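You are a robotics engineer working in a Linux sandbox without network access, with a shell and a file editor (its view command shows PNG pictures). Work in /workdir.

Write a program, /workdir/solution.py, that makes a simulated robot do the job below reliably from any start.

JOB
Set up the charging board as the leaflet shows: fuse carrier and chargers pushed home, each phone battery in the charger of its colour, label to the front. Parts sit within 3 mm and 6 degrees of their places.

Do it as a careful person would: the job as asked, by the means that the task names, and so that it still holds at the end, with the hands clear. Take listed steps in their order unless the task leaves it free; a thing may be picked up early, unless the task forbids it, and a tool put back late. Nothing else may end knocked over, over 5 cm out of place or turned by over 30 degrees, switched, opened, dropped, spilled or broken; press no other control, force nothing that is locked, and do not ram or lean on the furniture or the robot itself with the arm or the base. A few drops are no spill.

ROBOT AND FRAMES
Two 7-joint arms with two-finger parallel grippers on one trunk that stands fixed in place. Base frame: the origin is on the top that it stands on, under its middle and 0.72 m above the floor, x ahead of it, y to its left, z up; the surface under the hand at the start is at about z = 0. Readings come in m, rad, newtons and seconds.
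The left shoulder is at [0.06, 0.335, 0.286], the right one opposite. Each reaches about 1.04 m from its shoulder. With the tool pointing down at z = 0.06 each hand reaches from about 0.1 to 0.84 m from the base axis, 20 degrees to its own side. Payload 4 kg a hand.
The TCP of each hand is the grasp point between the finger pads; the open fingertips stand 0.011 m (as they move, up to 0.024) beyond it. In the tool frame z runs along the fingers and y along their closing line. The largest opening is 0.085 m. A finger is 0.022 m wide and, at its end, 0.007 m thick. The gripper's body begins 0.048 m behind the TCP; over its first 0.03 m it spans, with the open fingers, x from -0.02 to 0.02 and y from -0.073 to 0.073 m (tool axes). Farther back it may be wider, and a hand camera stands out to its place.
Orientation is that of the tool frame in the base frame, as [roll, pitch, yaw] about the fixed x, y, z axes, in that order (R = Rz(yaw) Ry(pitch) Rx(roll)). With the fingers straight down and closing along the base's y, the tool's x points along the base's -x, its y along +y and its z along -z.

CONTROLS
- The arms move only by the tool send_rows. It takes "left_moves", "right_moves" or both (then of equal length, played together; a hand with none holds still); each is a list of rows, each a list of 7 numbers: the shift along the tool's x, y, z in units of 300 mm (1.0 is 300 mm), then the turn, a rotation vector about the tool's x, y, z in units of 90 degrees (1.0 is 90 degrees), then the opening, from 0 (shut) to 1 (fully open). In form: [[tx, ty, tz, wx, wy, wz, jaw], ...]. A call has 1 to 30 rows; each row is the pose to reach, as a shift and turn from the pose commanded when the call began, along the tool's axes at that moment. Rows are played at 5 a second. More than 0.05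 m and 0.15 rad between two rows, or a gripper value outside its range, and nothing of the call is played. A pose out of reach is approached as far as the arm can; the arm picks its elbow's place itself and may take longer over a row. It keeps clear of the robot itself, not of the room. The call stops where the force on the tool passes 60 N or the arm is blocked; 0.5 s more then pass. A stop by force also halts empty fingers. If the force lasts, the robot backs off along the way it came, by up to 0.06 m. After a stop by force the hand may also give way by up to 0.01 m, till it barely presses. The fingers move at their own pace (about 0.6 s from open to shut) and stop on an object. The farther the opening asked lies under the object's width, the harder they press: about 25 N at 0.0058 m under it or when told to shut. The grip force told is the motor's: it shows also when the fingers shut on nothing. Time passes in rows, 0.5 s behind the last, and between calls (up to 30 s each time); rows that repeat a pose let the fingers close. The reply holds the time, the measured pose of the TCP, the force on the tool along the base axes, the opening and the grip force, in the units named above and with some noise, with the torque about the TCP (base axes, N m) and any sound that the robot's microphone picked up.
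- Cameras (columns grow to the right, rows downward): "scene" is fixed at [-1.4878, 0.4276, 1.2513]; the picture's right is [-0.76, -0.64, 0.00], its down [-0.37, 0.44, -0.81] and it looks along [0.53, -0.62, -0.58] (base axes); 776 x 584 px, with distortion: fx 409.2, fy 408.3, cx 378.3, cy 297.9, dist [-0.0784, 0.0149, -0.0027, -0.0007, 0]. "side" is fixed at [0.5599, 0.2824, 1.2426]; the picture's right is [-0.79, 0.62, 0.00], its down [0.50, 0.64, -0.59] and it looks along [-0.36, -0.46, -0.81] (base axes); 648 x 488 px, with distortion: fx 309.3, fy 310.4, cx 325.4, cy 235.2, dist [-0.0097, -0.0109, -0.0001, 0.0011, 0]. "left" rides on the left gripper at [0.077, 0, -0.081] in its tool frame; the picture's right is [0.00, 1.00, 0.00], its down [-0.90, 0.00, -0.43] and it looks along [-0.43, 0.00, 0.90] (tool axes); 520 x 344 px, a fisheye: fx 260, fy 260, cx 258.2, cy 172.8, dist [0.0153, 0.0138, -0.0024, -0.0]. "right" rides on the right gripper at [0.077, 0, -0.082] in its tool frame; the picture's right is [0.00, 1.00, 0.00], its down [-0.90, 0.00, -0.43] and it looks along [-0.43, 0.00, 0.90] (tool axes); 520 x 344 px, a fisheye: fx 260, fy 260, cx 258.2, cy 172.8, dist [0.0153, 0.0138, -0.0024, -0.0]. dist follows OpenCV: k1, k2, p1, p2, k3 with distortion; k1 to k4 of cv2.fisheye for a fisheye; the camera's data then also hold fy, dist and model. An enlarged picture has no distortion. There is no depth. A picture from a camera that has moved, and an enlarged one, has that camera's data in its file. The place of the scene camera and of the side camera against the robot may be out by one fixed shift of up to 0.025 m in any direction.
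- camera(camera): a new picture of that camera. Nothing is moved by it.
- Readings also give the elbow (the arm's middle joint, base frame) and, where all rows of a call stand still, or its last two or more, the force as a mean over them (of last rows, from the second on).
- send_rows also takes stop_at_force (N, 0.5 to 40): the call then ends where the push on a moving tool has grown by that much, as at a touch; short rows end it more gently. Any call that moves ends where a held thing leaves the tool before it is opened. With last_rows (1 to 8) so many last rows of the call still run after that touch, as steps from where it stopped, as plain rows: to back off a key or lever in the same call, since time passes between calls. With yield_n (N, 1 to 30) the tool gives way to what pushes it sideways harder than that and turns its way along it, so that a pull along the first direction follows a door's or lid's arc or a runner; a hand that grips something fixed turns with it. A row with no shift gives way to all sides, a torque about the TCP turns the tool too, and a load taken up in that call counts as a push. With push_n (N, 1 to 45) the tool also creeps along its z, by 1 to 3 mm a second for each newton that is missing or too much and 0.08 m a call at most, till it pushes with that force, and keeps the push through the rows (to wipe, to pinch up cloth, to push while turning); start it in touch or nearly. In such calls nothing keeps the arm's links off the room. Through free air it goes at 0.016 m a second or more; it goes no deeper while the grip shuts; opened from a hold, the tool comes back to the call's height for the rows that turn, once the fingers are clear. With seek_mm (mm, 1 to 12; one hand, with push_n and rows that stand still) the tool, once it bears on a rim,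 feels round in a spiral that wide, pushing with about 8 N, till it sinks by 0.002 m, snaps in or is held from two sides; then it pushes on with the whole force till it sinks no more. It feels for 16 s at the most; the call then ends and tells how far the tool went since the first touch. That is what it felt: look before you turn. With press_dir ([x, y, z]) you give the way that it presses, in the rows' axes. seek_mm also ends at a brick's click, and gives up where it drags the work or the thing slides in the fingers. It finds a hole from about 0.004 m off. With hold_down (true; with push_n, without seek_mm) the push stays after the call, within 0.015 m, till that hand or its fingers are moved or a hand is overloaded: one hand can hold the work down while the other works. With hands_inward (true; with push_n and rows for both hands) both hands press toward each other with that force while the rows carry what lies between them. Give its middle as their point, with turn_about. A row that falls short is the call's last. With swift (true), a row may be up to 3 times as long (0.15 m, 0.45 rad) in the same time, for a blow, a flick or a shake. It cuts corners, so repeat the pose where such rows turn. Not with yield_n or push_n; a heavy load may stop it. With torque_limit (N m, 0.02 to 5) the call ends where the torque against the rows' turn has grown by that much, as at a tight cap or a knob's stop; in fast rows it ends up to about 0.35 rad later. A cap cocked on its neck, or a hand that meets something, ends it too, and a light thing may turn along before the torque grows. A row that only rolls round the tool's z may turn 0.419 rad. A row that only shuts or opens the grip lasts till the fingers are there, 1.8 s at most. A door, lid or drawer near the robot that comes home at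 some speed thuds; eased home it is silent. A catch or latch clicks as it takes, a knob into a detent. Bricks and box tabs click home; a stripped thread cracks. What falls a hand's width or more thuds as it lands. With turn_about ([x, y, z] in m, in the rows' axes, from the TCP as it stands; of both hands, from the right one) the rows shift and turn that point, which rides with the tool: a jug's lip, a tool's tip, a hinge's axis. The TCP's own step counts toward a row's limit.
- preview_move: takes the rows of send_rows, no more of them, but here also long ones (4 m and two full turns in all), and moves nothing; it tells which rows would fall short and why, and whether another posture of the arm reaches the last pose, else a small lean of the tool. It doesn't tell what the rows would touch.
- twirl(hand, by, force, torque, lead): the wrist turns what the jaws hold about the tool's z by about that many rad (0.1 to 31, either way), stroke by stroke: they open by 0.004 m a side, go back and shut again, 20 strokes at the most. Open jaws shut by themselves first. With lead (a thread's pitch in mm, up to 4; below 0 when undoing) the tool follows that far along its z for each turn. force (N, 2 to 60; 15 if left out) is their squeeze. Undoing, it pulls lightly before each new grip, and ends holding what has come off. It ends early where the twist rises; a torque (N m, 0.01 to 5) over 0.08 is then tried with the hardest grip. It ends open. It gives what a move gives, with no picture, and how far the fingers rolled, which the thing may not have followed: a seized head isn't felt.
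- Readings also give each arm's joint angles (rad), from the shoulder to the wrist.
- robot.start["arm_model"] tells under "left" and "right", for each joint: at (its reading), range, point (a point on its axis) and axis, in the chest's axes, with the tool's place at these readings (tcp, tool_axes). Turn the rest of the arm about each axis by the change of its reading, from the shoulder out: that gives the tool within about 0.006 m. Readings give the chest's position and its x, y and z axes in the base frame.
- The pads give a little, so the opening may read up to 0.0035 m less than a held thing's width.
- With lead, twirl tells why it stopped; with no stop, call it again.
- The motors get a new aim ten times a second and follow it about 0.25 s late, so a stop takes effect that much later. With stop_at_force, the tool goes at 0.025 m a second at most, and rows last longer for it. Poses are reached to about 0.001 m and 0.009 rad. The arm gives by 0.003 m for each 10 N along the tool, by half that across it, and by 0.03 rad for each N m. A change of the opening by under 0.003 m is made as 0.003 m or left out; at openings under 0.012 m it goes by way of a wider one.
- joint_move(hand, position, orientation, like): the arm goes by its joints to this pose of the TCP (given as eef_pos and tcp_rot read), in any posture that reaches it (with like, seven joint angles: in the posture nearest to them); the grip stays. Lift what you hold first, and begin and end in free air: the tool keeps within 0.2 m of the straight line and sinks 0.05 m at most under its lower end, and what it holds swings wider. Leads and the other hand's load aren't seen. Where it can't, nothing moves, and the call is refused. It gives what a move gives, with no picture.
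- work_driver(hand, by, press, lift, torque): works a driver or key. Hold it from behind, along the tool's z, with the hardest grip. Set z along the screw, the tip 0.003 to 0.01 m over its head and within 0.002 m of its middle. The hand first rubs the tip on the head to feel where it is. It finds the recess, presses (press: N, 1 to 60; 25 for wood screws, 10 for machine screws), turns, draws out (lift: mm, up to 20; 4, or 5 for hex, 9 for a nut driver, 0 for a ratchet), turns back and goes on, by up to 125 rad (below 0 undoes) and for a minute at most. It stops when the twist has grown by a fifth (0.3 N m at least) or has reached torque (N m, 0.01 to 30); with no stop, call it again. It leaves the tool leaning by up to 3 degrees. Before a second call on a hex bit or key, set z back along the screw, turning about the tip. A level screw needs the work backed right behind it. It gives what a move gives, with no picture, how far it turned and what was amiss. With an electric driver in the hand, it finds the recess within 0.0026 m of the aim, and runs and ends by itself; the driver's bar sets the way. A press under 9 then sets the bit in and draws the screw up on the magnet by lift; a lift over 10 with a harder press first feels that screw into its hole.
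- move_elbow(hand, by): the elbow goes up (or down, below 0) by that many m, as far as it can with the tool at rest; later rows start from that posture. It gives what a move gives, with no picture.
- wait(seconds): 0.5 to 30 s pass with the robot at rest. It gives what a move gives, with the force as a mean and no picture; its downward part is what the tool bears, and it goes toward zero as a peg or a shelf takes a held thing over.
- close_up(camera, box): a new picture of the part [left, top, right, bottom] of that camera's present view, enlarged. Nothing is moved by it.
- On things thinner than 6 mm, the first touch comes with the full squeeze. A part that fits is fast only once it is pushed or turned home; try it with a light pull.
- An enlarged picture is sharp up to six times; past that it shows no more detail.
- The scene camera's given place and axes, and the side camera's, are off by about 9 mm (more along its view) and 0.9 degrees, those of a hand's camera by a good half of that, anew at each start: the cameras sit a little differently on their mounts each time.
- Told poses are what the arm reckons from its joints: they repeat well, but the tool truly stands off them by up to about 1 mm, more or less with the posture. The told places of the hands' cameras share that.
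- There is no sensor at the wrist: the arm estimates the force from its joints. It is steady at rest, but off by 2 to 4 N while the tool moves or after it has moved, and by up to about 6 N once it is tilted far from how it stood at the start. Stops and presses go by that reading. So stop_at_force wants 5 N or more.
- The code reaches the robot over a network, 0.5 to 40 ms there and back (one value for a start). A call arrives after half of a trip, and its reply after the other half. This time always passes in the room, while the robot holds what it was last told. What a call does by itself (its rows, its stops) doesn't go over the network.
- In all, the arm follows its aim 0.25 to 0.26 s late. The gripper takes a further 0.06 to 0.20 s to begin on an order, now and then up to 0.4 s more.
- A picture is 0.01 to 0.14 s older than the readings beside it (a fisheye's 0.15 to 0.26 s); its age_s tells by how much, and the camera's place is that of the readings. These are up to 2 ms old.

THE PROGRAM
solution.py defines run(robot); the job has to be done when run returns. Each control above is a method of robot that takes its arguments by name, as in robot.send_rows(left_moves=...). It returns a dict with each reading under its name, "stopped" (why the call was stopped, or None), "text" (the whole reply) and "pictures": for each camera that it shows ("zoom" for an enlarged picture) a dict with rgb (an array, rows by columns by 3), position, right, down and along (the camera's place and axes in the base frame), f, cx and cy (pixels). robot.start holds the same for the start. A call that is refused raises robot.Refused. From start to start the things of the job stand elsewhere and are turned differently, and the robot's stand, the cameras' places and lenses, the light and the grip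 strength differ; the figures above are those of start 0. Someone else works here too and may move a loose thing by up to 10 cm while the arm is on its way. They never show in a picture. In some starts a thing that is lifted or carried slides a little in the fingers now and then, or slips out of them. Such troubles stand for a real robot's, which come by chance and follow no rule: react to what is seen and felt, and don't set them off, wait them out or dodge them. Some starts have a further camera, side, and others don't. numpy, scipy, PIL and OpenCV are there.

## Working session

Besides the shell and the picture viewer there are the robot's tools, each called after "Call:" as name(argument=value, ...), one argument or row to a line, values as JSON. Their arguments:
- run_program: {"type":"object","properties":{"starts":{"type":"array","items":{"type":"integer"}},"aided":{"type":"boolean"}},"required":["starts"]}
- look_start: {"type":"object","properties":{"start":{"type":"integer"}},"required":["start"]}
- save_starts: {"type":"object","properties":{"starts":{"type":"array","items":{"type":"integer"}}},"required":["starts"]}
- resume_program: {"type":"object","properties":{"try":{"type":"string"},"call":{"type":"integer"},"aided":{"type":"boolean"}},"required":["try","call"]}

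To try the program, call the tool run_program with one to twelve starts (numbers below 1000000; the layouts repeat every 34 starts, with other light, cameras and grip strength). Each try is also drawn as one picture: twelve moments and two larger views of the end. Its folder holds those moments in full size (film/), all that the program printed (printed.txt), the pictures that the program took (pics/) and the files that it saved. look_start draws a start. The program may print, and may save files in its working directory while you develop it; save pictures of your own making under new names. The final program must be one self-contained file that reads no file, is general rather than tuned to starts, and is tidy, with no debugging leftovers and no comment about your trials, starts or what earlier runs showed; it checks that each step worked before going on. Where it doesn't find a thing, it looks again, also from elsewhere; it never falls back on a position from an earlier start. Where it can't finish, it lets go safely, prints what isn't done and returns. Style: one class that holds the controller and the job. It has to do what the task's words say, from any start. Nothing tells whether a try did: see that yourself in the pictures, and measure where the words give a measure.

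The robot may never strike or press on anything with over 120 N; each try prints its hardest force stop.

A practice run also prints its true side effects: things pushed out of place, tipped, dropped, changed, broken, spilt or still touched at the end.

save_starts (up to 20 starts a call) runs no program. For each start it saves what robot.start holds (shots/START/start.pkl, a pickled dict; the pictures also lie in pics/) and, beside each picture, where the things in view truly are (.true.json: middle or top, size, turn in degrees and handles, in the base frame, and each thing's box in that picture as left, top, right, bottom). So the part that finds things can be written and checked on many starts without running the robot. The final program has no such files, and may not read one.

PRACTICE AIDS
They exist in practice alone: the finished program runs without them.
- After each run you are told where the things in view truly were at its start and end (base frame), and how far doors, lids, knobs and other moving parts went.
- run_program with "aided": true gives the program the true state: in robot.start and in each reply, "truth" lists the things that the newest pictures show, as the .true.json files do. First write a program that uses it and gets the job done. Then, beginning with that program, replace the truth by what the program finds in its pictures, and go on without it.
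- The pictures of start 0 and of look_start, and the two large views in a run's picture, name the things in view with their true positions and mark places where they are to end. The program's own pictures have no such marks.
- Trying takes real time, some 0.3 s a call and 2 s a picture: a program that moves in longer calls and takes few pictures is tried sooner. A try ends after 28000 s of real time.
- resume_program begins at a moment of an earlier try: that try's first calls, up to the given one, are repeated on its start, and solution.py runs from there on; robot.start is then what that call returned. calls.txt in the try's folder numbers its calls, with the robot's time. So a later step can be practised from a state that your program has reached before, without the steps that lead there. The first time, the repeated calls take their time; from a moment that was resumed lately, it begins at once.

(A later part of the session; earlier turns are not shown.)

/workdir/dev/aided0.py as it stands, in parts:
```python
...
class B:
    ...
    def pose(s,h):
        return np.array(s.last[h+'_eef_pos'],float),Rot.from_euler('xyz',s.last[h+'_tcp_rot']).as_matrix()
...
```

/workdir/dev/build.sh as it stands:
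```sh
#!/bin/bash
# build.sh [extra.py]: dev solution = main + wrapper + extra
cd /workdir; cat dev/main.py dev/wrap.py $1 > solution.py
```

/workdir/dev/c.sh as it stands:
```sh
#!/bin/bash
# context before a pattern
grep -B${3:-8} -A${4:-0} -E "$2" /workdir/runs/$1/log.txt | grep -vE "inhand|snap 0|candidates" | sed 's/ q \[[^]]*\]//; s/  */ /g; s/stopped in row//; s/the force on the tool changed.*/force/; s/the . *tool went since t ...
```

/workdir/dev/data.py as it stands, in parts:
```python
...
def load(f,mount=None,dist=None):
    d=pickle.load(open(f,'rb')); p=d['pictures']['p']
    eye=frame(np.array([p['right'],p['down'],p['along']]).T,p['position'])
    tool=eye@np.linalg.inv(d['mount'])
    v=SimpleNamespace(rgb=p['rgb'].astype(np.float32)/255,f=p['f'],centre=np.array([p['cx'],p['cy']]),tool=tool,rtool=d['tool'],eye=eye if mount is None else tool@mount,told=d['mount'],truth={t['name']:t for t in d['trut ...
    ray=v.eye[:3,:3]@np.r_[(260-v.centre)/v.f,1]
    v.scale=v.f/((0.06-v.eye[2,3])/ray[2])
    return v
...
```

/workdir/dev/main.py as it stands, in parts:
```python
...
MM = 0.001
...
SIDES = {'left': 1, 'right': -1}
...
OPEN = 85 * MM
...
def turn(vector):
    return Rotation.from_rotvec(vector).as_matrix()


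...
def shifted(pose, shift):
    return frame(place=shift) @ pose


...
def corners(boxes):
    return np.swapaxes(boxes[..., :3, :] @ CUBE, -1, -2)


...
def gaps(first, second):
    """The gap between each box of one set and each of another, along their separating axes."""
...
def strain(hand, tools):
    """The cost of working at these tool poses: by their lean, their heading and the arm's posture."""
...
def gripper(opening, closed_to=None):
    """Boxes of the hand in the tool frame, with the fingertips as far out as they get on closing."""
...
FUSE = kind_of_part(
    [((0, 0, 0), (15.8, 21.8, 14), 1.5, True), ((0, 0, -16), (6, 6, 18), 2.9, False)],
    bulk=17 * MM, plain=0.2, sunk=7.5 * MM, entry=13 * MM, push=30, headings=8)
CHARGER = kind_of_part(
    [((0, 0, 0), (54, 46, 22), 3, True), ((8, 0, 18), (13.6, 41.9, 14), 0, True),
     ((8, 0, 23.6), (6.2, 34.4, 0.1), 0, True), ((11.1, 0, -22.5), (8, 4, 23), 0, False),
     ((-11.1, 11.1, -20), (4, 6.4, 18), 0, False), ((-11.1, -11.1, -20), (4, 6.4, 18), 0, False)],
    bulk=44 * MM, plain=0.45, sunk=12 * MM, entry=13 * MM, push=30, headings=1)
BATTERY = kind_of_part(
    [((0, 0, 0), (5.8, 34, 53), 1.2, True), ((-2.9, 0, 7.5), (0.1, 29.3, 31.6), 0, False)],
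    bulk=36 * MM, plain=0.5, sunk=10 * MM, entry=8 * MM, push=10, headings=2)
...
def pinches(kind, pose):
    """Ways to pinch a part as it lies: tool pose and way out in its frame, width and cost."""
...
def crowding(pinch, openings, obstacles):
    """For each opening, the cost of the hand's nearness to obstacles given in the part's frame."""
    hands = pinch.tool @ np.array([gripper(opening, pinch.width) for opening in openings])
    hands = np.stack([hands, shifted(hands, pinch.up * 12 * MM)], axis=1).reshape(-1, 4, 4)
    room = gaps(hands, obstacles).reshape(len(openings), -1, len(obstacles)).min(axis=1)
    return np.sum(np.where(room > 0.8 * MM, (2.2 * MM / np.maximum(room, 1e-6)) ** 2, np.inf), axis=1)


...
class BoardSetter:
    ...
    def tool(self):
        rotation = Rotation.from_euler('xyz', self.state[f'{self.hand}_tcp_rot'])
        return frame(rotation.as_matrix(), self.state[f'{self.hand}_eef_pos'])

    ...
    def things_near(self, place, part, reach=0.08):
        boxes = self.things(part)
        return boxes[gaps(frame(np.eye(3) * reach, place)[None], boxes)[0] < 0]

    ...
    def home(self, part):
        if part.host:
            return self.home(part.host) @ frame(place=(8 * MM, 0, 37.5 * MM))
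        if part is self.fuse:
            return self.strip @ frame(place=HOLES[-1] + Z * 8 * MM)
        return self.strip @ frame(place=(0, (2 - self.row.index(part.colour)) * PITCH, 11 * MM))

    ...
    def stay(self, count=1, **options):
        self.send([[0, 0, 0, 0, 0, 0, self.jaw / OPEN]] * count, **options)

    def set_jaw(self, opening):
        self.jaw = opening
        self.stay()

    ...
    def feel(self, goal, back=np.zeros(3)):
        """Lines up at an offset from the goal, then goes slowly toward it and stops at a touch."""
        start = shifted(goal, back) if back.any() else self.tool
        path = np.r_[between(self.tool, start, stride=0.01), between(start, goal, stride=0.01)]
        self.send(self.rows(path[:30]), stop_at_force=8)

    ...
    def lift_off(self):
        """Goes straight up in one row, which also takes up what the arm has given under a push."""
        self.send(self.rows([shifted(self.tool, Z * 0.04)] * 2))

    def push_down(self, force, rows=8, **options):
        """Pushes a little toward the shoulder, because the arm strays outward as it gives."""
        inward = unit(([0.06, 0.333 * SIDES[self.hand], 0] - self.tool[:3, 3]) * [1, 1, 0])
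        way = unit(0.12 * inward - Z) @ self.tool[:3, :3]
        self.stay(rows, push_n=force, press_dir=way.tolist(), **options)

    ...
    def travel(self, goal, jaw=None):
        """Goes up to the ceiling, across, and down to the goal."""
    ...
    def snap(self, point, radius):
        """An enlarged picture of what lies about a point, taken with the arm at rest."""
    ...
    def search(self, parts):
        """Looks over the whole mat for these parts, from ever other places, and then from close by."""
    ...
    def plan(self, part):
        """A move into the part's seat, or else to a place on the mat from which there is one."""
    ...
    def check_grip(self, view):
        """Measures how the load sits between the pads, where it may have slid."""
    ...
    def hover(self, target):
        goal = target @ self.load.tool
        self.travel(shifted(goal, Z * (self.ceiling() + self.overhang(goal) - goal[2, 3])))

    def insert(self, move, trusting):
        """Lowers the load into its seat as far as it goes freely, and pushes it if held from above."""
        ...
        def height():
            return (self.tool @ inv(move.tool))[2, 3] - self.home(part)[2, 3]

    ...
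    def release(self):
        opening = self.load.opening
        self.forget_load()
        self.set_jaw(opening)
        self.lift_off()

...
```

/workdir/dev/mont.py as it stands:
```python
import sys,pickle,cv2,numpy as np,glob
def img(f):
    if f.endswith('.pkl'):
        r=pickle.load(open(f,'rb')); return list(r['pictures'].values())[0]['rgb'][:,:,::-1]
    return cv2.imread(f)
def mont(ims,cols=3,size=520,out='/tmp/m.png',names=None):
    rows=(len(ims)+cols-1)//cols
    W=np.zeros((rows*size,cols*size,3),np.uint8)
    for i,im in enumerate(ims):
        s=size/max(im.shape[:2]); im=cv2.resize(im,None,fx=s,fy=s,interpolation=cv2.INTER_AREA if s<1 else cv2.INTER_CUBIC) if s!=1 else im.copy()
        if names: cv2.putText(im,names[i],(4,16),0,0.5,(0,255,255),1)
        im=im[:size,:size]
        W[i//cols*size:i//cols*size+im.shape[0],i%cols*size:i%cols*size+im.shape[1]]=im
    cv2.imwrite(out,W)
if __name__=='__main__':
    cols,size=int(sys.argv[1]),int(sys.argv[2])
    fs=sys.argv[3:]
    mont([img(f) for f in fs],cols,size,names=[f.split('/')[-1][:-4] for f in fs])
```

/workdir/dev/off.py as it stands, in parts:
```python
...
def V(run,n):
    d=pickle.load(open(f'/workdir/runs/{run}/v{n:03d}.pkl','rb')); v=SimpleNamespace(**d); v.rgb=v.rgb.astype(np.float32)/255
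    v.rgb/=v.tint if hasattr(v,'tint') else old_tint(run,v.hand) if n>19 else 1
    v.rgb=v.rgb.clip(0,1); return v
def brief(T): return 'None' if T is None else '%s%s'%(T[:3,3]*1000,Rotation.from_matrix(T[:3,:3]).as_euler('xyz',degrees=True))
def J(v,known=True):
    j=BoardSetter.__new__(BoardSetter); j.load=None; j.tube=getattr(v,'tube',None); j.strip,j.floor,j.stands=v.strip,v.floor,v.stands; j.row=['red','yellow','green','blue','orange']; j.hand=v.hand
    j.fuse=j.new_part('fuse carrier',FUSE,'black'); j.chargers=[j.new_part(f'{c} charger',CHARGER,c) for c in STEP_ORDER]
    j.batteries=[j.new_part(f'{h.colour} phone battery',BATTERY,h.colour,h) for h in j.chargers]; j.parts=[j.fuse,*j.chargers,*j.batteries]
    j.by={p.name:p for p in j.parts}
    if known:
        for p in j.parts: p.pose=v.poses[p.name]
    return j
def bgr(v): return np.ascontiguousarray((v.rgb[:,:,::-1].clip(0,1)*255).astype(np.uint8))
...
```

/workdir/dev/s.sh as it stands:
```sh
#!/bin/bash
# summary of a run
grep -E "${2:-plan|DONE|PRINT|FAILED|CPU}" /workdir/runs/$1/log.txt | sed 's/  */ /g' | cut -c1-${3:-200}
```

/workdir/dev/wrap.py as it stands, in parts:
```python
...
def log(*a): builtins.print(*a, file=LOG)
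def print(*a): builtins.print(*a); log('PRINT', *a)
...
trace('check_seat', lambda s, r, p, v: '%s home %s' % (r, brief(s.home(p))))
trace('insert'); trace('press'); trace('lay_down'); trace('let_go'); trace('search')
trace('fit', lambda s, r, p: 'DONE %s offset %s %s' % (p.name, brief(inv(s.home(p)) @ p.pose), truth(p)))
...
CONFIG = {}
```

View /tmp/m.png

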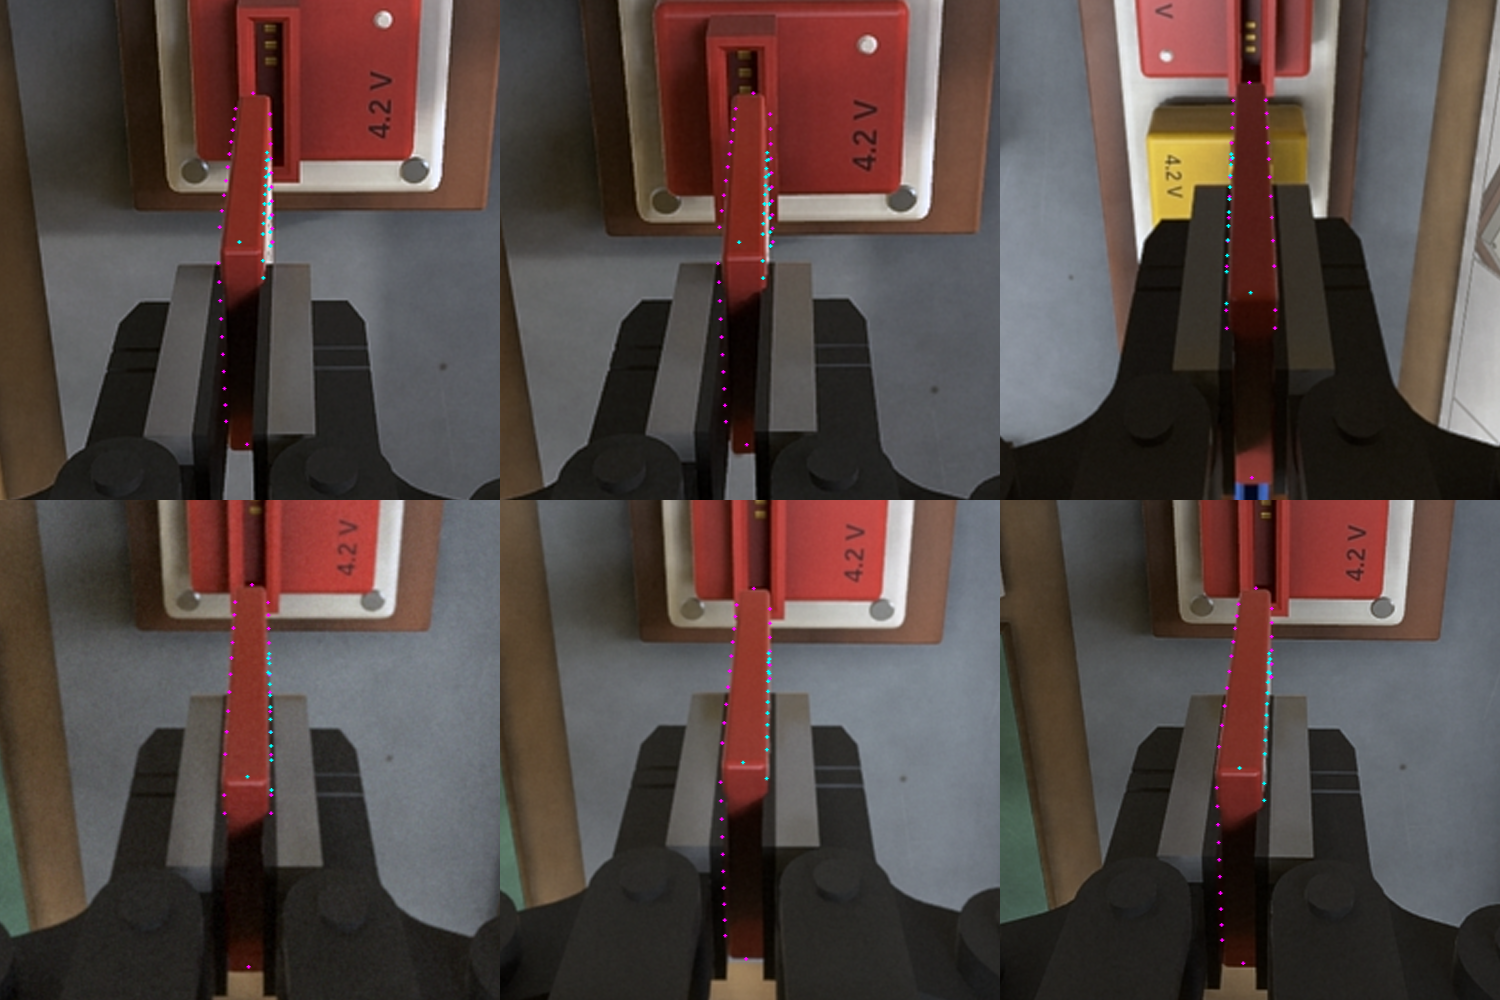

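```bash
cd /workdir; dev/e <<'EOF'
rep('''    def rise(self, height):''','''    def lower(self, goal):
        """Lines up over the goal and feels its way down to a little below it."""
        self.feel(shifted(goal, -Z * 3 * MM), Z * (self.tool[2, 3] - goal[2, 3] + 3 * MM))

    def rise(self, height):''')
rep('''    def check_seat(self, part, view):''','''    def gauge_grip(self, goal):
        """Sets the load on the rim of its seat, to feel how far it has slid down."""
        on_rim = shifted(goal, Z * self.load.part.kind.rim - 7 * MM * self.strip[:3, 0])
        self.lower(on_rim)
        self.load.tool = shifted(self.load.tool, Z * (self.tool[2, 3] - on_rim[2, 3]))
        self.lift_off()

    def check_seat(self, part, view):''')
cut('''        self.hover(move.target)
        for misses''','''        else:
            raise RuntimeError('it does not enter''','''        self.hover(move.target)
        for misses in range(4):
            if misses:
                self.gauge_grip(self.home(part) @ heading @ move.tool)
            view = self.snap(self.home(part)[:3, 3] + Z * height() / 2, 0.08)
            self.check_grip(view)
            if not (self.check_seat(part, view) or trusting):
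                raise RuntimeError('its seat is not where it was')
            self.lower(self.home(part) @ heading @ move.tool)
            if misses and height() > part.kind.entry:
                self.push_down(9, 1, seek_mm=4)
            if height() < part.kind.entry:
                break
            self.lift_off()
''')
rep('''        goal = target @ self.load.tool
        self.feel(shifted(goal, -Z * MM), Z * (self.tool[2, 3] - goal[2, 3]))
        self.release()''','''        self.lower(target @ self.load.tool)
        self.release()''')
rep('''# may hide it; entry: this far short of home it has entered its seat; push: force that seats it;
# headings: ways round that it enters.''','''# may hide it; rim, entry: this far short of home it stands on its seat's rim, and has entered;
# push: force that seats it; headings: ways round that it enters.''')
rep("sunk=7.5 * MM, entry","sunk=7.5 * MM, rim=17 * MM, entry")
rep("sunk=12 * MM, entry","sunk=12 * MM, rim=23 * MM, entry")
rep("sunk=10 * MM, entry","sunk=10 * MM, rim=14 * MM, entry")
EOF
sed -i "s/^trace('insert');/trace('gauge_grip', lambda s, r, g: brief(s.load.tool))\ntrace('insert');/" dev/wrap.py
cat > dev/inj.py <<'EOF'
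# fault injection for practice
def inject(job, plan):
    """plan: {part name: [event, ...]}, one event per pick"""
    pick = job.pick
    def faulty(move, trusting):
        pick(move, trusting)
        events = plan.get(move.part.name)
        if not events: return
        kind, arg = events.pop(0)
        log('  INJECT', move.part.name, kind, arg)
        if kind == 'belief':
            move.tool = shifted(move.tool, np.array(arg) * MM)
            check = job.check_grip
            def blind(view):
                if job.load is not move: job.check_grip = check; check(view)
            job.check_grip = blind
        if kind == 'drop':
            x, y, z, tilt = arg
            goal = job.tool.copy(); goal[:3, 3] = x, y, z
            goal[:3, :3] = turn(np.array(tilt, float)) @ goal[:3, :3]
            job.travel(goal)
            load, job.load = job.load, None
            jaw = job.jaw; job.set_jaw(min(OPEN, job.width + 0.02)); job.stay(3); job.jaw = jaw
            job.load = load
            job.stay()
    job.pick = faulty
def skip(job, names):
    """only these parts are fitted"""
    fit = job.fit
    def some(part):
        if part.name in names: fit(part)
    job.fit = some
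EOF
cat > /tmp/x.py <<'EOF'
CONFIG['setup'] = lambda job: inject(job, {
  'fuse carrier': [('belief', (0, 0, -12))],
  'yellow charger': [('belief', (0, 0, -10))],
  'red charger': [('drop', (0.385, 0.2, 0.17, (0, 0, 0)))],
  'orange charger': [('drop', (0.46, -0.1, 0.17, (0, 0, 0)))],
  'yellow phone battery': [('belief', (0, 0, -15))],
  'red phone battery': [('drop', (0.37, -0.2, 0.2, (0, 0, 0)))],
  'orange phone battery': [('drop', (0.322, -0.299, 0.16, (0, 0, 0)))],
  'green phone battery': [('drop', (0.45, -0.1, 0.22, (0, 0, 0)))],
})
EOF
cat dev/inj.py /tmp/x.py > /tmp/extra.py; dev/build.sh /tmp/extra.py
```

```text
(no output)
```

Call:
run_program(
  starts=[23,30],
  aided=true,
)

```text
start 23: the program ran to its end; ended at 1102 s after 999 calls; force stops 0; side effects: none; picture: runs/023_start23/film.png
truly, at the start (base frame, m): red phone battery middle [0.322, -0.351, 0.039], turned -90.0 degrees; yellow phone battery middle [0.322, -0.195, 0.039], turned -90.0 degrees; green phone battery middle [0.322, -0.403, 0.039], turned -90.0 degrees; blue phone battery middle [0.322, -0.247, 0.039], turned -90.0 degrees; orange phone battery middle [0.322, -0.299, 0.039], turned -90.0 degrees; fuse carrier middle [0.44, -0.36, 0.03], turned -90.0 degrees; red charger middle [0.322, 0.195, 0.044], turned -90.0 degrees; yellow charger middle [0.322, 0.055, 0.044], turned -90.0 degrees; green charger middle [0.322, 0.335, 0.044], turned -90.0 degrees; blue charger middle [0.322, 0.125, 0.044], turned -90.0 degrees; orange charger middle [0.322, 0.265, 0.044], turned -90.0 degrees; charging strip middle [0.458, -0.03, 0.037], turned -90.0 degrees; grey work mat middle [0.38, -0.03, 0.019], turned -90.0 degrees; charging leaflet middle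 [0.675, -0.03, 0.133], turned -90.0 degrees; glue tube middle [0.63, 0.25, 0.042], turned -90.0 degrees; paste jar middle [0.63, 0.34, 0.036], turned -90.0 degrees
truly, at the end (base frame, m): red phone battery middle [0.467, 0.122, 0.111], turned -90.0 degrees; yellow phone battery middle [0.467, 0.056, 0.111], turned -90.0 degrees; green phone battery middle [0.451, -0.129, 0.101], turned -96.0 degrees; blue phone battery middle [0.468, -0.076, 0.111], turned -90.0 degrees; orange phone battery middle [0.468, -0.142, 0.111], turned -89.0 degrees; fuse carrier middle [0.46, -0.196, 0.061], turned -89.0 degrees; red charger middle [0.459, 0.122, 0.069], turned -90.0 degrees; yellow charger middle [0.459, 0.056, 0.069], turned -90.0 degrees; green charger middle [0.459, -0.01, 0.069], turned -90.0 degrees; blue charger middle [0.46, -0.076, 0.069], turned -90.0 degrees; orange charger middle [0.46, -0.142, 0.069], turned -90.0 degrees; blue cloth middle [0.273, 0.469, 0.021], its own corners [[0.346, 0.557, 0.001], [0.238, 0.537, 0.001], [0.216, 0.378, 0.001], [0.391, 0.474, 0.015]], 22% lying open; paste jar middle [0.63, 0.34, 0.036], turned -90.0 degrees; glue tube middle [0.63, 0.25, 0.042], turned -90.0 degrees; service tray middle [0.62, 0.56, 0.015], turned -90.0 degrees; contact spray can middle [0.735, 0.363, 0.062], turned -90.0 degrees
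red charger: it slipped out of the fingers; looking again
red charger: something is in the way of the fingers; looking again
orange charger: it slipped out of the fingers; looking again
red phone battery: it slipped out of the fingers; looking again
orange phone battery: it slipped out of the fingers; looking again
green phone battery: it slipped out of the fingers; looking again
green phone battery: the fingers cannot get at it; looking again
green phone battery: the fingers cannot get at it; looking again
green phone battery: the fingers cannot get at it; looking again
green phone battery: the fingers cannot get at it; looking again
green phone battery: the fingers cannot get at it; looking again
green phone battery: the fingers cannot get at it; looking again
green phone battery: the fingers cannot get at it; looking again
green phone battery: the fingers cannot get at it; looking again
green phone battery: the fingers cannot get at it; looking again
green phone battery: the fingers cannot get at it; looking again
green phone battery: the fingers cannot get at it; looking again
Stopped: the green phone battery could not be fitted
Not done: green phone battery

start 30: the program ran to its end; ended at 1063 s after 899 calls; force stops 0; side effects: none; picture: runs/023_start30/film.png
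truly, at the start (base frame, m): red phone battery middle [0.322, -0.351, 0.039], turned -90.0 degrees; yellow phone battery middle [0.322, -0.195, 0.039], turned -90.0 degrees; green phone battery middle [0.322, -0.403, 0.039], turned -90.0 degrees; blue phone battery middle [0.322, -0.247, 0.039], turned -90.0 degrees; orange phone battery middle [0.322, -0.299, 0.039], turned -90.0 degrees; fuse carrier middle [0.44, -0.36, 0.03], turned -90.0 degrees; red charger middle [0.322, 0.195, 0.044], turned -90.0 degrees; yellow charger middle [0.322, 0.055, 0.044], turned -90.0 degrees; green charger middle [0.322, 0.335, 0.044], turned -90.0 degrees; blue charger middle [0.322, 0.125, 0.044], turned -90.0 degrees; orange charger middle [0.322, 0.265, 0.044], turned -90.0 degrees; charging strip middle [0.458, -0.03, 0.037], turned -90.0 degrees; grey work mat middle [0.38, -0.03, 0.019], turned -90.0 degrees; charging leaflet middle [0.675, -0.03, 0.133], turned -90.0 degrees; glue tube middle [0.63, 0.25, 0.042], turned -90.0 degrees; folded yellow t-shirt middle [0.615, -0.72, 0.041], turned -179.0 degrees
truly, at the end (base frame, m): red phone battery middle [0.467, 0.121, 0.111], turned -90.0 degrees; yellow phone battery middle [0.468, 0.055, 0.111], turned -90.0 degrees; green phone battery middle [0.322, -0.403, 0.039], turned -90.0 degrees; blue phone battery middle [0.322, -0.247, 0.039], turned -90.0 degrees; orange phone battery middle [0.305, -0.348, 0.023], turned -2.0 degrees; fuse carrier middle [0.458, -0.197, 0.061], turned -89.0 degrees; red charger middle [0.46, 0.121, 0.069], turned -90.0 degrees; yellow charger middle [0.459, 0.055, 0.069], turned -90.0 degrees; green charger middle [0.459, -0.011, 0.069], turned -90.0 degrees; blue charger middle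 [0.459, -0.077, 0.069], turned -90.0 degrees; orange charger middle [0.458, -0.143, 0.069], turned -90.0 degrees; blue cloth middle [0.273, 0.469, 0.021], its own corners [[0.346, 0.557, 0.001], [0.238, 0.537, 0.001], [0.216, 0.378, 0.001], [0.391, 0.474, 0.015]], 22% lying open; paste jar middle [0.63, 0.34, 0.036], turned -90.0 degrees; glue tube middle [0.63, 0.25, 0.042], turned -90.0 degrees; service tray middle [0.62, 0.56, 0.015], turned -90.0 degrees; contact spray can middle [0.735, 0.363, 0.062], turned -90.0 degrees
red charger: it slipped out of the fingers; looking again
red charger: something is in the way of the fingers; looking again
orange charger: it slipped out of the fingers; looking again
red phone battery: it slipped out of the fingers; looking again
orange phone battery: it slipped out of the fingers; looking again
orange phone battery: the fingers cannot get at it; looking again
orange phone battery: the fingers cannot get at it; looking again
orange phone battery: the fingers cannot get at it; looking again
orange phone battery: the fingers cannot get at it; looking again
orange phone battery: the fingers cannot get at it; looking again
orange phone battery: the fingers cannot get at it; looking again
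orange phone battery: the fingers cannot get at it; looking again
orange phone battery: the fingers cannot get at it; looking again
orange phone battery: the fingers cannot get at it; looking again
orange phone battery: the fingers cannot get at it; looking again
orange phone battery: the fingers cannot get at it; looking again
Stopped: the orange phone battery could not be fitted
Not done: orange phone battery, blue phone battery, green phone battery
```

```bash
cd /workdir; for r in 023_start23 023_start30; do echo $r; dev/s.sh $r "plan|PRINT|INJECT|gauge|CPU" 165 | grep -v "cannot get" | grep -vE "plan.*cost [2-5]\.. " ; grep -n "inspect.*battery" runs/$r/log.txt | tail -1 | cut -c1-220;  grep "snap" runs/$r/log.txt | tail -4 | tr '\n' ' '; done
```

```text
023_start23
 INJECT fuse carrier belief (0, 0, -12)
 gauge_grip 0.0s [-0.2 0. 19.4][180. 0. 180.]
 plan 0.4s yellow charger left cost 1.9 open 60.0 rest False grip [-0. 0. 14.5][180. 0. 180.] target [459.6 56.5 72.7][0. 0. 0.]
 INJECT yellow charger belief (0, 0, -10)
 gauge_grip 0.0s [-0.1 0. 14.1][180. 0. 180.]
 INJECT red charger drop (0.385, 0.2, 0.17, (0, 0, 0))
PRINT red charger: it slipped out of the fingers; looking again
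PRINT red charger: something is in the way of the fingers; looking again
 INJECT orange charger drop (0.46, -0.1, 0.17, (0, 0, 0))
PRINT orange charger: it slipped out of the fingers; looking again
 plan 0.2s orange charger right cost 10.4 open 68.0 rest False grip [ 0. -16.8 14.8][180. 60. -90.] target [ 459.9 -141.2 72.7][0. 0. 0.4]
 gauge_grip 0.0s [ 0. -16.3 15. ][180. 60. -90.]
 INJECT yellow phone battery belief (0, 0, -15)
 gauge_grip 0.0s [ 0.2 0. 21.4][180. 0. 180.]
 INJECT red phone battery drop (0.37, -0.2, 0.2, (0, 0, 0))
PRINT red phone battery: it slipped out of the fingers; looking again
 plan 0.2s red phone battery right cost 1.6 open 48.0 rest False grip [-0. 0. 20.5][180. 0. 180.] target [466.2 122.1 110.2][0. 0. 0.3]
 INJECT orange phone battery drop (0.322, -0.299, 0.16, (0, 0, 0))
PRINT orange phone battery: it slipped out of the fingers; looking again
 plan 0.3s blue phone battery right cost 1.9 open 48.0 rest False grip [-0. 0. 20.5][180. 0. 180.] target [466.8 -75.7 110.2][0. 0. 0.5]
 INJECT green phone battery drop (0.45, -0.1, 0.22, (0, 0, 0))
PRINT green phone battery: it slipped out of the fingers; looking again
PRINT Stopped: the green phone battery could not be fitted
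PRINT Not done: green phone battery
CPU 208 calls 999 pictures 197
1083:  inspect 1.7s green phone battery True [ 450.5 -128.9  101.2][90.  -0.7  0.6] c[ 450.5 -128.9  101.2] TRUE [ 451. -129.  101.] yaw -6.0 tilt 90
  snap 0.0s v194   snap 0.0s v195   snap 0.0s v196   snap 0.0s v197 023_start30
 plan 0.6s fuse carrier right cost 1.9 open 35.8 rest False grip [-0. 0. 20.][180. 0. 180.] target [ 460.1 -197.1 70.1][ 0. 0. -0.]
 INJECT fuse carrier belief (0, 0, -12)
 gauge_grip 0.0s [ 0. 0. 18.9][180. 0. 180.]
 INJECT yellow charger belief (0, 0, -10)
 gauge_grip 0.0s [-0.1 0. 13.4][180. 0. 180.]
 INJECT red charger drop (0.385, 0.2, 0.17, (0, 0, 0))
PRINT red charger: it slipped out of the fingers; looking again
PRINT red charger: something is in the way of the fingers; looking again
 INJECT orange charger drop (0.46, -0.1, 0.17, (0, 0, 0))
PRINT orange charger: it slipped out of the fingers; looking again
 plan 0.4s orange charger left cost 10.2 open 68.0 rest False grip [ 0. 15.9 14.1][180. -45. -90.] target [ 459.4 -143.5 73.1][ 0. 0. -0.1]
 gauge_grip 0.0s [ 0. 16.1 14.3][180. -45. -90.]
 INJECT yellow phone battery belief (0, 0, -15)
 gauge_grip 0.0s [-1. 0. 20.6][180. 0. 180.]
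 INJECT red phone battery drop (0.37, -0.2, 0.2, (0, 0, 0))
PRINT red phone battery: it slipped out of the fingers; looking again
 plan 0.2s red phone battery right cost 1.7 open 48.0 rest False grip [-0. 0. 20.5][180. 0. 180.] target [467.6 120.6 110.6][ 0. 0. -0.4]
 INJECT orange phone battery drop (0.322, -0.299, 0.16, (0, 0, 0))
PRINT orange phone battery: it slipped out of the fingers; looking again
PRINT Stopped: the orange phone battery could not be fitted
PRINT Not done: orange phone battery, blue phone battery, green phone battery
CPU 229 calls 899 pictures 180
1006:  inspect 5.6s orange phone battery True [ 305.1 -348.6   23. ][-89.7 -60.6 177.7] c[ 305.1 -348.6   23. ] TRUE [ 305. -348.   23.] yaw 88.0 tilt 91
  snap 0.0s v177   snap 0.0s v178   snap 0.0s v179   snap 0.0s v180 
```

```bash
cd /workdir; cat > /tmp/t.py <<'EOF'
import sys,re; sys.path.insert(0,'/workdir/dev')
from off import *
ims=[];names=[]
def after(run,pat,k=2):
    L=open(f'/workdir/runs/{run}/log.txt').read().split('\n'); i=next(i for i,l in enumerate(L) if pat in l); who=pat.split('PRINT ')[1].split(':')[0]
    for l in L[i:]:
        m=re.search(r'recognise '+who+r' \[(\d+), (\d+)\]',l)
        if m: return int(m[1])
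for run in ('023_start23','023_start30'):
    for pat in ('PRINT red charger: it slipped','PRINT orange charger: it slipped','PRINT red phone battery: it slipped'):
        n=after(run,pat); ims.append(bgr(V(run,n))); names.append(f'{run[-2:]} {n}')
    n=197 if '23' in run[-2:] else 180
    ims.append(bgr(V(run,n))); names.append(str(n))
mont(ims,4,400,names=names)
EOF
python3 /tmp/t.py; dev/c.sh 023_start23 "PRINT red charger: some" 7 16 200
```

```text
 plan 0.7s red charger left cost 5.6 open 68.0 rest False grip [ 0. 0. 20.][180. 0. 90.] target [458.3 122.7 72.7][0. 0. 0.4]
 .328 332.3 15 l [374.2 199.6 145.6] F [-2.2, 2.3, 0.7] w68.4 el0.69 
 .329 333.2 2 l [375. 199.7 111.1] F [-0.5, 1.4, -0.2] w68.4 el0.69 
 remeasure 0.0s red charger True 0.49 [391.2 199.1 46.1][ 0.2 14.5 179.9] c[392.3 199.1 41.7] TRUE [377. 199. 39.] yaw 0.0 tilt 14
 .332 336.9 6 l [383.7 198.8 73. ] F [-0.5, -0.5, -1.8] w68.4 el0.67 {'stop_at_force': 8} [" 6 (left hand): force
 pick FAILED RuntimeError('something is in the way of the fingers')
PRINT red charger: something is in the way of the fingers; looking again
 .333 338.2 3 l [383.7 199.3 148.6] F [-1.4, 0.1, -1.2] w68.4 el0.69 
 let_go 0.0s 
 .335 341.7 15 l [445.9 126.1 171.9] F [-1.5, 0.7, 0.4] w85.2 el0.62 
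 .339 345.0 5 l [446. -12.3 171.9] F [-1.8, 0.8, -0.3] w85.2 el0.59 
 recognise yellow charger [70, 71] [458.7 56.7 72.7] 0.62 [458.6 56.8 71.9][ 0.2 -0.2 0.4]
 inspect 2.1s yellow charger True [458.6 56.8 71.9][ 0.2 -0.2 0.4] c[458.6 56.8 67.4] TRUE [459. 56. 69.] yaw 0.0 tilt 0
 check_strip 2.1s [459.1 -9.2 61.7][0. 0. 0.4]
 .343 350.3 5 l [378.6 127.5 145.5] F [-1.6, 0.3, -0.6] w85.2 el0.64 
 .347 352.8 5 l [377.7 269.4 145. ] F [-0.5, -0.7, 0.6] w85.2 el0.65 
 recognise red charger [72, 73] [391.2 199.1 46.1] 0.16 [379.8 196.8 42.2][-67.7 15.9 82. ]
```

View /tmp/m.png

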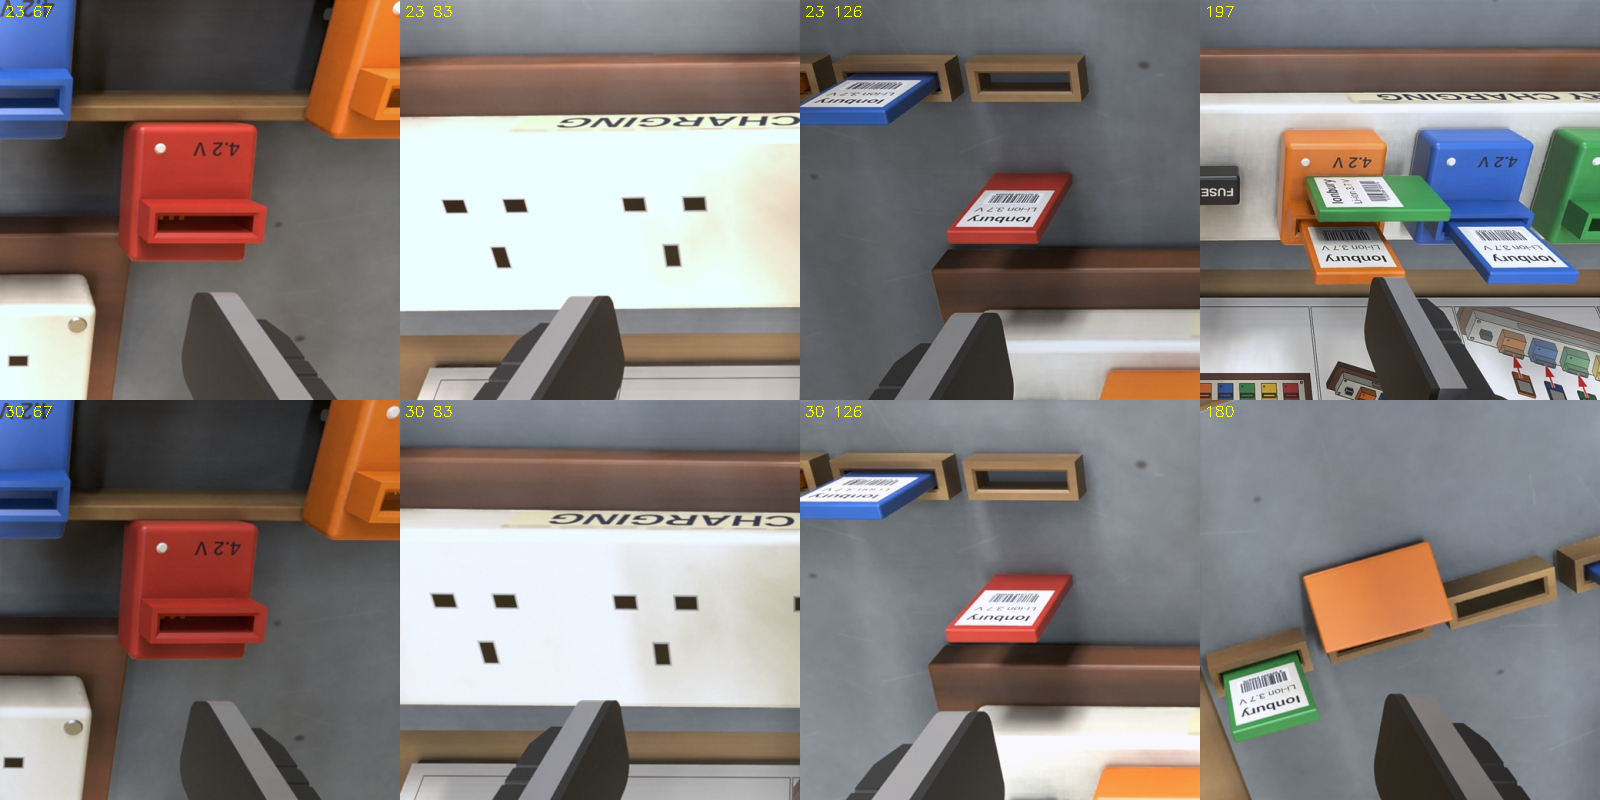

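```bash
cd /workdir; cat > /tmp/t.py <<'EOF'
import sys,re; sys.path.insert(0,'/workdir/dev')
from off import *
M.WORST_COST=200
for run,n,name in (('023_start23',197,'green phone battery'),('023_start30',180,'orange phone battery')):
    v=V(run,n); j=J(v); p=j.by[name]
    print(name,brief(p.pose))
    obst=np.r_[inv(p.pose)@j.things_near(p.pose[:3,3],p,0.14),p.kind.solid]
    res=[]
    for pi in pinches(p.kind,p.pose):
        c=crowding(pi,pi.width+np.array([4.5,8,14])*MM,obst).min()
        if np.isfinite(c):
            s=min(strain(h,(p.pose@pi.tool)[None])[0] for h in SIDES)
            res.append((pi.cost+c+s,pi.cost,c,s,pi.width*1000,brief(p.pose@pi.tool)))
    res.sort(key=lambda r:r[0]); print(len(res))
    for r in res[:6]: print(np.array(r[:5]),r[5])
    t=time.time()
    try: m=j.plan(p); print('PLAN',m.cost,m.hand,m.resting,m.width,brief(p.pose@m.tool),brief(m.target@m.tool),time.time()-t)
    except RuntimeError as e: print(e,time.time()-t)
EOF
python3 /tmp/t.py; grep -E "recognise red charger \[6[67]" runs/023_start*/log.txt | cut -c1-200; grep -A32 "PRINT orange charger: it slipped" runs/023_start23/log.txt | grep -E "recog|inspect|cand" | cut -c1-200
```

```text
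green phone battery [ 450.6 -129.   101.1][90.1 -0.7  0.5]
60
[4.7 2.3 0.9 1.6 5.8] [ 450.2 -110.1  128.2][179.3  -0.1  90.5]
[4.7 2.3 0.9 1.6 5.8] [ 450.2 -110.1  128.2][-179.3    0.1  -89.5]
[5.1 2.7 0.7 1.6 5.8] [ 450.1 -110.1  131.2][179.3  -0.1  90.5]
[5.1 2.7 0.7 1.6 5.8] [ 450.1 -110.1  131.2][-179.3    0.1  -89.5]
[5.3 1.7 2.  1.6 5.8] [ 450.2 -110.1  124.2][179.3  -0.1  90.5]
[5.4 1.7 2.  1.6 5.8] [ 450.2 -110.1  124.2][-179.3    0.1  -89.5]
the fingers cannot get at it 3.3907244205474854
orange phone battery [ 305.  -348.4   23.1][-89.6 -59.8 177.9]
0
the fingers cannot get at it 2.499411106109619
runs/023_start23/log.txt:     recognise red charger [67, 68] [384.8 200.1  31.7] 0.27 [375.8 199.3  43.7][-0.3  0.3 -0.3]
runs/023_start23/log.txt:     recognise red charger [67, 68] [386.8 202.1  39.7] 0.39 [391.5 199.3  46.1][  0.3  14.5 179.9]
runs/023_start23/log.txt:     recognise red charger [67, 68] [341.8 175.1 111.7] 0.08 [341.7 173.1 105.6][-85.8  18.  179.9]
runs/023_start23/log.txt:     recognise red charger [67, 68] [341.8 232.1  96.7] 0.07 [345.5 226.9  89.8][176.7 -10.   -1. ]
runs/023_start30/log.txt:     recognise red charger [67, 68] [384.8 199.9  32.1] 0.24 [375.7 197.3  42.6][   9.9   56.2 -173.9]
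runs/023_start30/log.txt:     recognise red charger [67, 68] [386.8 198.9  40.1] 0.37 [391.3 198.4  46.6][   2.1   13.6 -180. ]
runs/023_start30/log.txt:     recognise red charger [67, 68] [344.8 171.9 112.1] 0.08 [355.8 174.1 100.2][-90.8 -19.3  -2.3]
runs/023_start30/log.txt:     recognise red charger [67, 68] [341.8 228.9  97.1] 0.10 [362.7 214.5  70.8][-28.    9.   84.9]
  candidates 0.0s yellow charger [[458, 56, 82], [509, 59, 17], [476, 107, 17], [488, 5, 17]]
     recognise yellow charger [81, 82] [458.6  56.8  72.7] 0.56 [458.6  56.8  71.8][ 0.2 -0.1  0.4]
  inspect 2.0s yellow charger True [458.6  56.8  71.8][ 0.2 -0.1  0.4] c[458.7  56.8  67.3] TRUE [459.  56.  69.] yaw 0.0 tilt 0
  candidates 0.0s orange charger []
     recognise orange charger [83, 84] [ 460.5 -100.6   31.7] 0.00 [ 460.5 -100.6   31.7][0. 0. 0.]
  inspect 0.8s orange charger False None c TRUE [289. -57.  35.] yaw 8.0 tilt 90
  candidates 0.0s orange charger []
     recognise orange charger [85, 86] [ 460.5 -100.6   31.7] 0.00 [ 460.5 -100.6   31.7][0. 0. 0.]
  inspect 0.8s orange charger False None c TRUE [289. -57.  35.] yaw 8.0 tilt 90
```

```bash
cd /workdir; cat > /tmp/t.py <<'EOF'
import sys,re; sys.path.insert(0,'/workdir/dev')
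from off import *
for run,n,name in (('023_start30',180,'orange phone battery'),):
    v=V(run,n); j=J(v); p=j.by[name]
    print(name,brief(p.pose))
    near=j.things_near(p.pose[:3,3],p,0.14)
    obst=np.r_[inv(p.pose)@near,p.kind.solid]
    res=[]
    for pi in pinches(p.kind,p.pose):
        hands=pi.tool@gripper(pi.width+4.5*MM,pi.width)
        g=gaps(hands,obst); i,k=np.unravel_index(g.argmin(),g.shape)
        res.append((g.min()*1000,pi.cost,pi.width*1000,i,k,brief(p.pose@pi.tool)))
    res.sort(key=lambda r:-r[0]); print(len(res))
    for r in res[:10]: print(np.array(r[:5]),r[5], (near[r[4]][:3,3]*1000) if r[4]<len(near) else 'self')
EOF
python3 /tmp/t.py
```

```text
orange phone battery [ 305.  -348.4   23.1][-89.6 -59.8 177.9]
208
[-3.9  6.6 34.   3.   0. ] [ 293.6 -360.    42.1][-140.5  -37.8 -118.5] [400.    0.  -37.9]
[-3.9  5.4 34.   3.   0. ] [ 293.  -363.3   43. ][-149.    12.7  -84.1] [400.    0.  -37.9]
[-3.9  5.4 34.   6.   0. ] [ 293.  -363.3   43. ][149.  -12.7  95.9] [400.    0.  -37.9]
[-3.9  6.9 34.   3.   0. ] [ 292.7 -368.9   43.3][-146.2   25.4  -75.6] [400.    0.  -37.9]
[-3.9  6.9 34.   6.   0. ] [ 292.7 -368.9   43.3][146.2 -25.4 104.4] [400.    0.  -37.9]
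[-3.9  6.9 34.   3.   0. ] [ 292.8 -364.8   43.3][-146.1  -25.8 -108. ] [400.    0.  -37.9]
[-3.9  6.9 34.   6.   0. ] [ 292.8 -364.8   43.3][146.1  25.8  72. ] [400.    0.  -37.9]
[-3.9  5.2 34.   3.   0. ] [ 292.8 -370.3   43. ][-148.9  -13.1  -99.4] [400.    0.  -37.9]
[-3.9  5.2 34.   6.   0. ] [ 292.8 -370.3   43. ][148.9  13.1  80.6] [400.    0.  -37.9]
[-3.9  4.3 34.   3.   0. ] [ 293.6 -376.3   41.3][-149.8   -0.2  -91.8] [400.    0.  -37.9]
```

```bash
cd /workdir; sed -i 's/    res.sort(key=lambda r:-r\[0\])/    res=[r for r in res if r[2]>50]; res.sort(key=lambda r:-r[0])/' /tmp/t.py; echo "print(near[:,:3,3]*1000, norm(near[:,:3,:3],axis=1)*2000)" >> /tmp/t.py; python3 /tmp/t.py
```

```text
orange phone battery [ 305.  -348.4   23.1][-89.6 -59.8 177.9]
0
[[ 400.     0.   -37.9]
 [ 321.6 -195.6   18.1]
 [ 321.6 -351.5   18.1]
 [ 321.4 -299.4   18.1]
 [ 321.4 -247.5   18.1]
 [ 321.3 -403.2   18.1]
 [ 439.6 -360.5   21.1]
 [ 439.6 -360.5   21.1]
 [ 439.6 -360.5   21.1]
 [ 439.6 -360.5   21.1]
 [ 459.3  -31.2   46.1]
 [ 457.   -31.2   21.1]
 [ 321.9 -247.5   38.4]
 [ 322.1 -403.6   38. ]] [[2000.  2000.   100. ]
 [  16.    44.    12. ]
 [  16.    44.    12. ]
 [  16.    44.    12. ]
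 [  16.    44.    12. ]
 [  16.    44.    12. ]
 [  14.8    6.2   18. ]
 [  14.8    6.2   18. ]
 [  14.8    6.2   18. ]
 [  14.8    6.2   18. ]
 [  76.   388.    32. ]
 [ 110.   430.    18. ]
 [   5.8   34.    53. ]
 [   5.8   34.    53. ]]
```

```bash
cd /workdir; cat > /tmp/t.py <<'EOF'
import sys,re; sys.path.insert(0,'/workdir/dev')
from off import *
from scipy.spatial import ConvexHull
np.set_printoptions(precision=3)
for k in (FUSE,CHARGER,BATTERY):
    P=ConvexHull(corners(k.solid).reshape(-1,3)).equations
    P=np.unique(P.round(6),axis=0)
    feet=-P[:,:3]*P[:,3:]
    d=feet@P[:,:3].T+P[:,3]; np.fill_diagonal(d,-1)
    for p,dd in zip(P,d):
        if dd.max()<0.001: print(-p[:3],'h %.1f margin %.1f'%(-p[3]*1000,-dd.max()*1000))
    print()
EOF
python3 /tmp/t.py; cat dev/t_fuse.py; grep -h "inspect.*True" runs/02[0-3]*/log.txt | grep -oE "(charger|battery|carrier) True.*tilt [0-9]+" | awk '{print $1,$NF}' | sort | uniq -c
```

```text
[1. 0. 0.] h 7.9 margin 1.8
[-0.  1. -0.] h 10.9 margin 2.8
[0.    0.916 0.402] h 12.8 margin -0.8
[0. 0. 1.] h 25.0 margin 2.7
[-0. -0. -1.] h 7.0 margin 7.9
[-0.    -0.916  0.402] h 12.8 margin -0.8
[ 0. -1.  0.] h 10.9 margin 2.8
[-1. -0. -0.] h 7.9 margin 1.8

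[1. 0. 0.] h 27.0 margin 6.7
[ 0.791 -0.     0.611] h 28.1 margin 4.8
[ 0.445  0.    -0.896] h 21.9 margin 5.4
[ 0.24  -0.     0.971] h 31.3 margin 3.6
[-0.  1. -0.] h 23.0 margin 1.6
[0.    0.9   0.435] h 25.5 margin 0.0
[0.    0.377 0.926] h 32.2 margin -0.9
[-0. -0. -1.] h 25.0 margin -0.5
[-0.    -0.377  0.926] h 32.2 margin -0.9
[-0.    -0.9    0.435] h 25.5 margin 0.0
[ 0. -1.  0.] h 23.0 margin 1.6
[-0.194  0.672  0.714] h 28.6 margin -0.7
[-0.194 -0.672  0.714] h 28.6 margin -0.7
[-0.754  0.    -0.657] h 27.6 margin 6.2
[-0.888  0.     0.46 ] h 29.0 margin 1.2
[-1.  0. -0.] h 27.0 margin 5.1

[1. 0. 0.] h 2.9 margin 5.8
[-0.  1. -0.] h 17.0 margin 2.9
[0. 0. 1.] h 26.5 margin 2.9
[ 0.  0. -1.] h 26.5 margin 2.9
[-0. -1.  0.] h 17.0 margin 2.9
[-1.  0.  0.] h 2.9 margin 5.8

import sys,re,glob; sys.path.insert(0,'/workdir/dev')
from off import *
def cases(name,runs):
    out=[]
    for R in runs:
        seen=set()
        for l in open(f'/workdir/runs/{R}/log.txt'):
            m=re.match(r'\s*recognise (.*?) \[(\d+), (\d+)\] \[(.*?)\]',l)
            if m and re.search(name,m[1]) and m[2] not in seen:
                seen.add(m[2]); out.append((R,m[1],(int(m[2]),int(m[3])),np.array(m[4].split(),float)*MM))
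    return out
def centre(part, pose):
    l = corners(part.kind.solid).reshape(-1, 3); return carry(pose, (l.min(0) + l.max(0)) / 2) * 1000
def one(c):
    R,name,ns,pl=c; vs=[V(R,n) for n in ns]; j=J(vs[0]); part=j.by[name]
    if part is j.fuse and pl[2]<j.floor+0.04: j.tube=find_tube(vs,j.floor) or j.tube
    t=time.process_time(); area,fits=np.arange(-0.07,0.07,0.003),[]
    for st in [pl,*j.candidates(part,vs,pl[0]+area,pl[1]+area)[:3]]:
        fits.append(M.recognise(part,vs,st,j.things_near(st,part),j.floor))
        if fits[-1][0]>0.486: break
    s,p=max(fits,key=lambda f:f[0]); t=time.process_time()-t
    if part is j.fuse: p=by_its_word(vs,p)
    T=vs[1].truth.get(name); tc=np.array(T['centre'])*1000 if T else np.zeros(3); far=norm(tc-pl*1000)>40
    return dict(R=R,ns=ns,name=name,s=s,err=norm(centre(part,p)-tc),tilt=np.degrees(np.arccos(np.clip(p[2,2],-1,1))),ttilt=T and T['tilt'],far=far,t=t,tube=j.tube,pose=p)
def test(name,runs,show=lambda r:True):
    from multiprocessing import Pool
    with Pool(2) as P: rs=P.map(one,cases(name,runs))
    for r in rs:
        if not r['far'] and show(r): print(r['R'],r['ns'],r['name'][:9],'%.2f err %.1f tilt %.0f/%s'%(r['s'],r['err'],r['tilt'],r['ttilt']),None if r['tube'] is None else np.array(r['tube'])*1000,'%.1fs'%r['t'])
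    print('false',sorted([round(float(r['s']),2) for r in rs if r['far']])[::-1][:12]); return rs
if __name__=='__main__':
    test(sys.argv[1],[p.split('/')[-1] for g in sys.argv[2:] for p in sorted(glob.glob('/workdir/runs/'+g))])
    331 battery 0
     12 battery 90
     12 battery 91
     35 carrier 0
      3 carrier 1
      2 carrier 2
     36 carrier 90
    295 charger 0
      2 charger 1
      2 charger 13
      1 charger 14
      1 charger 27
      2 charger 90
```

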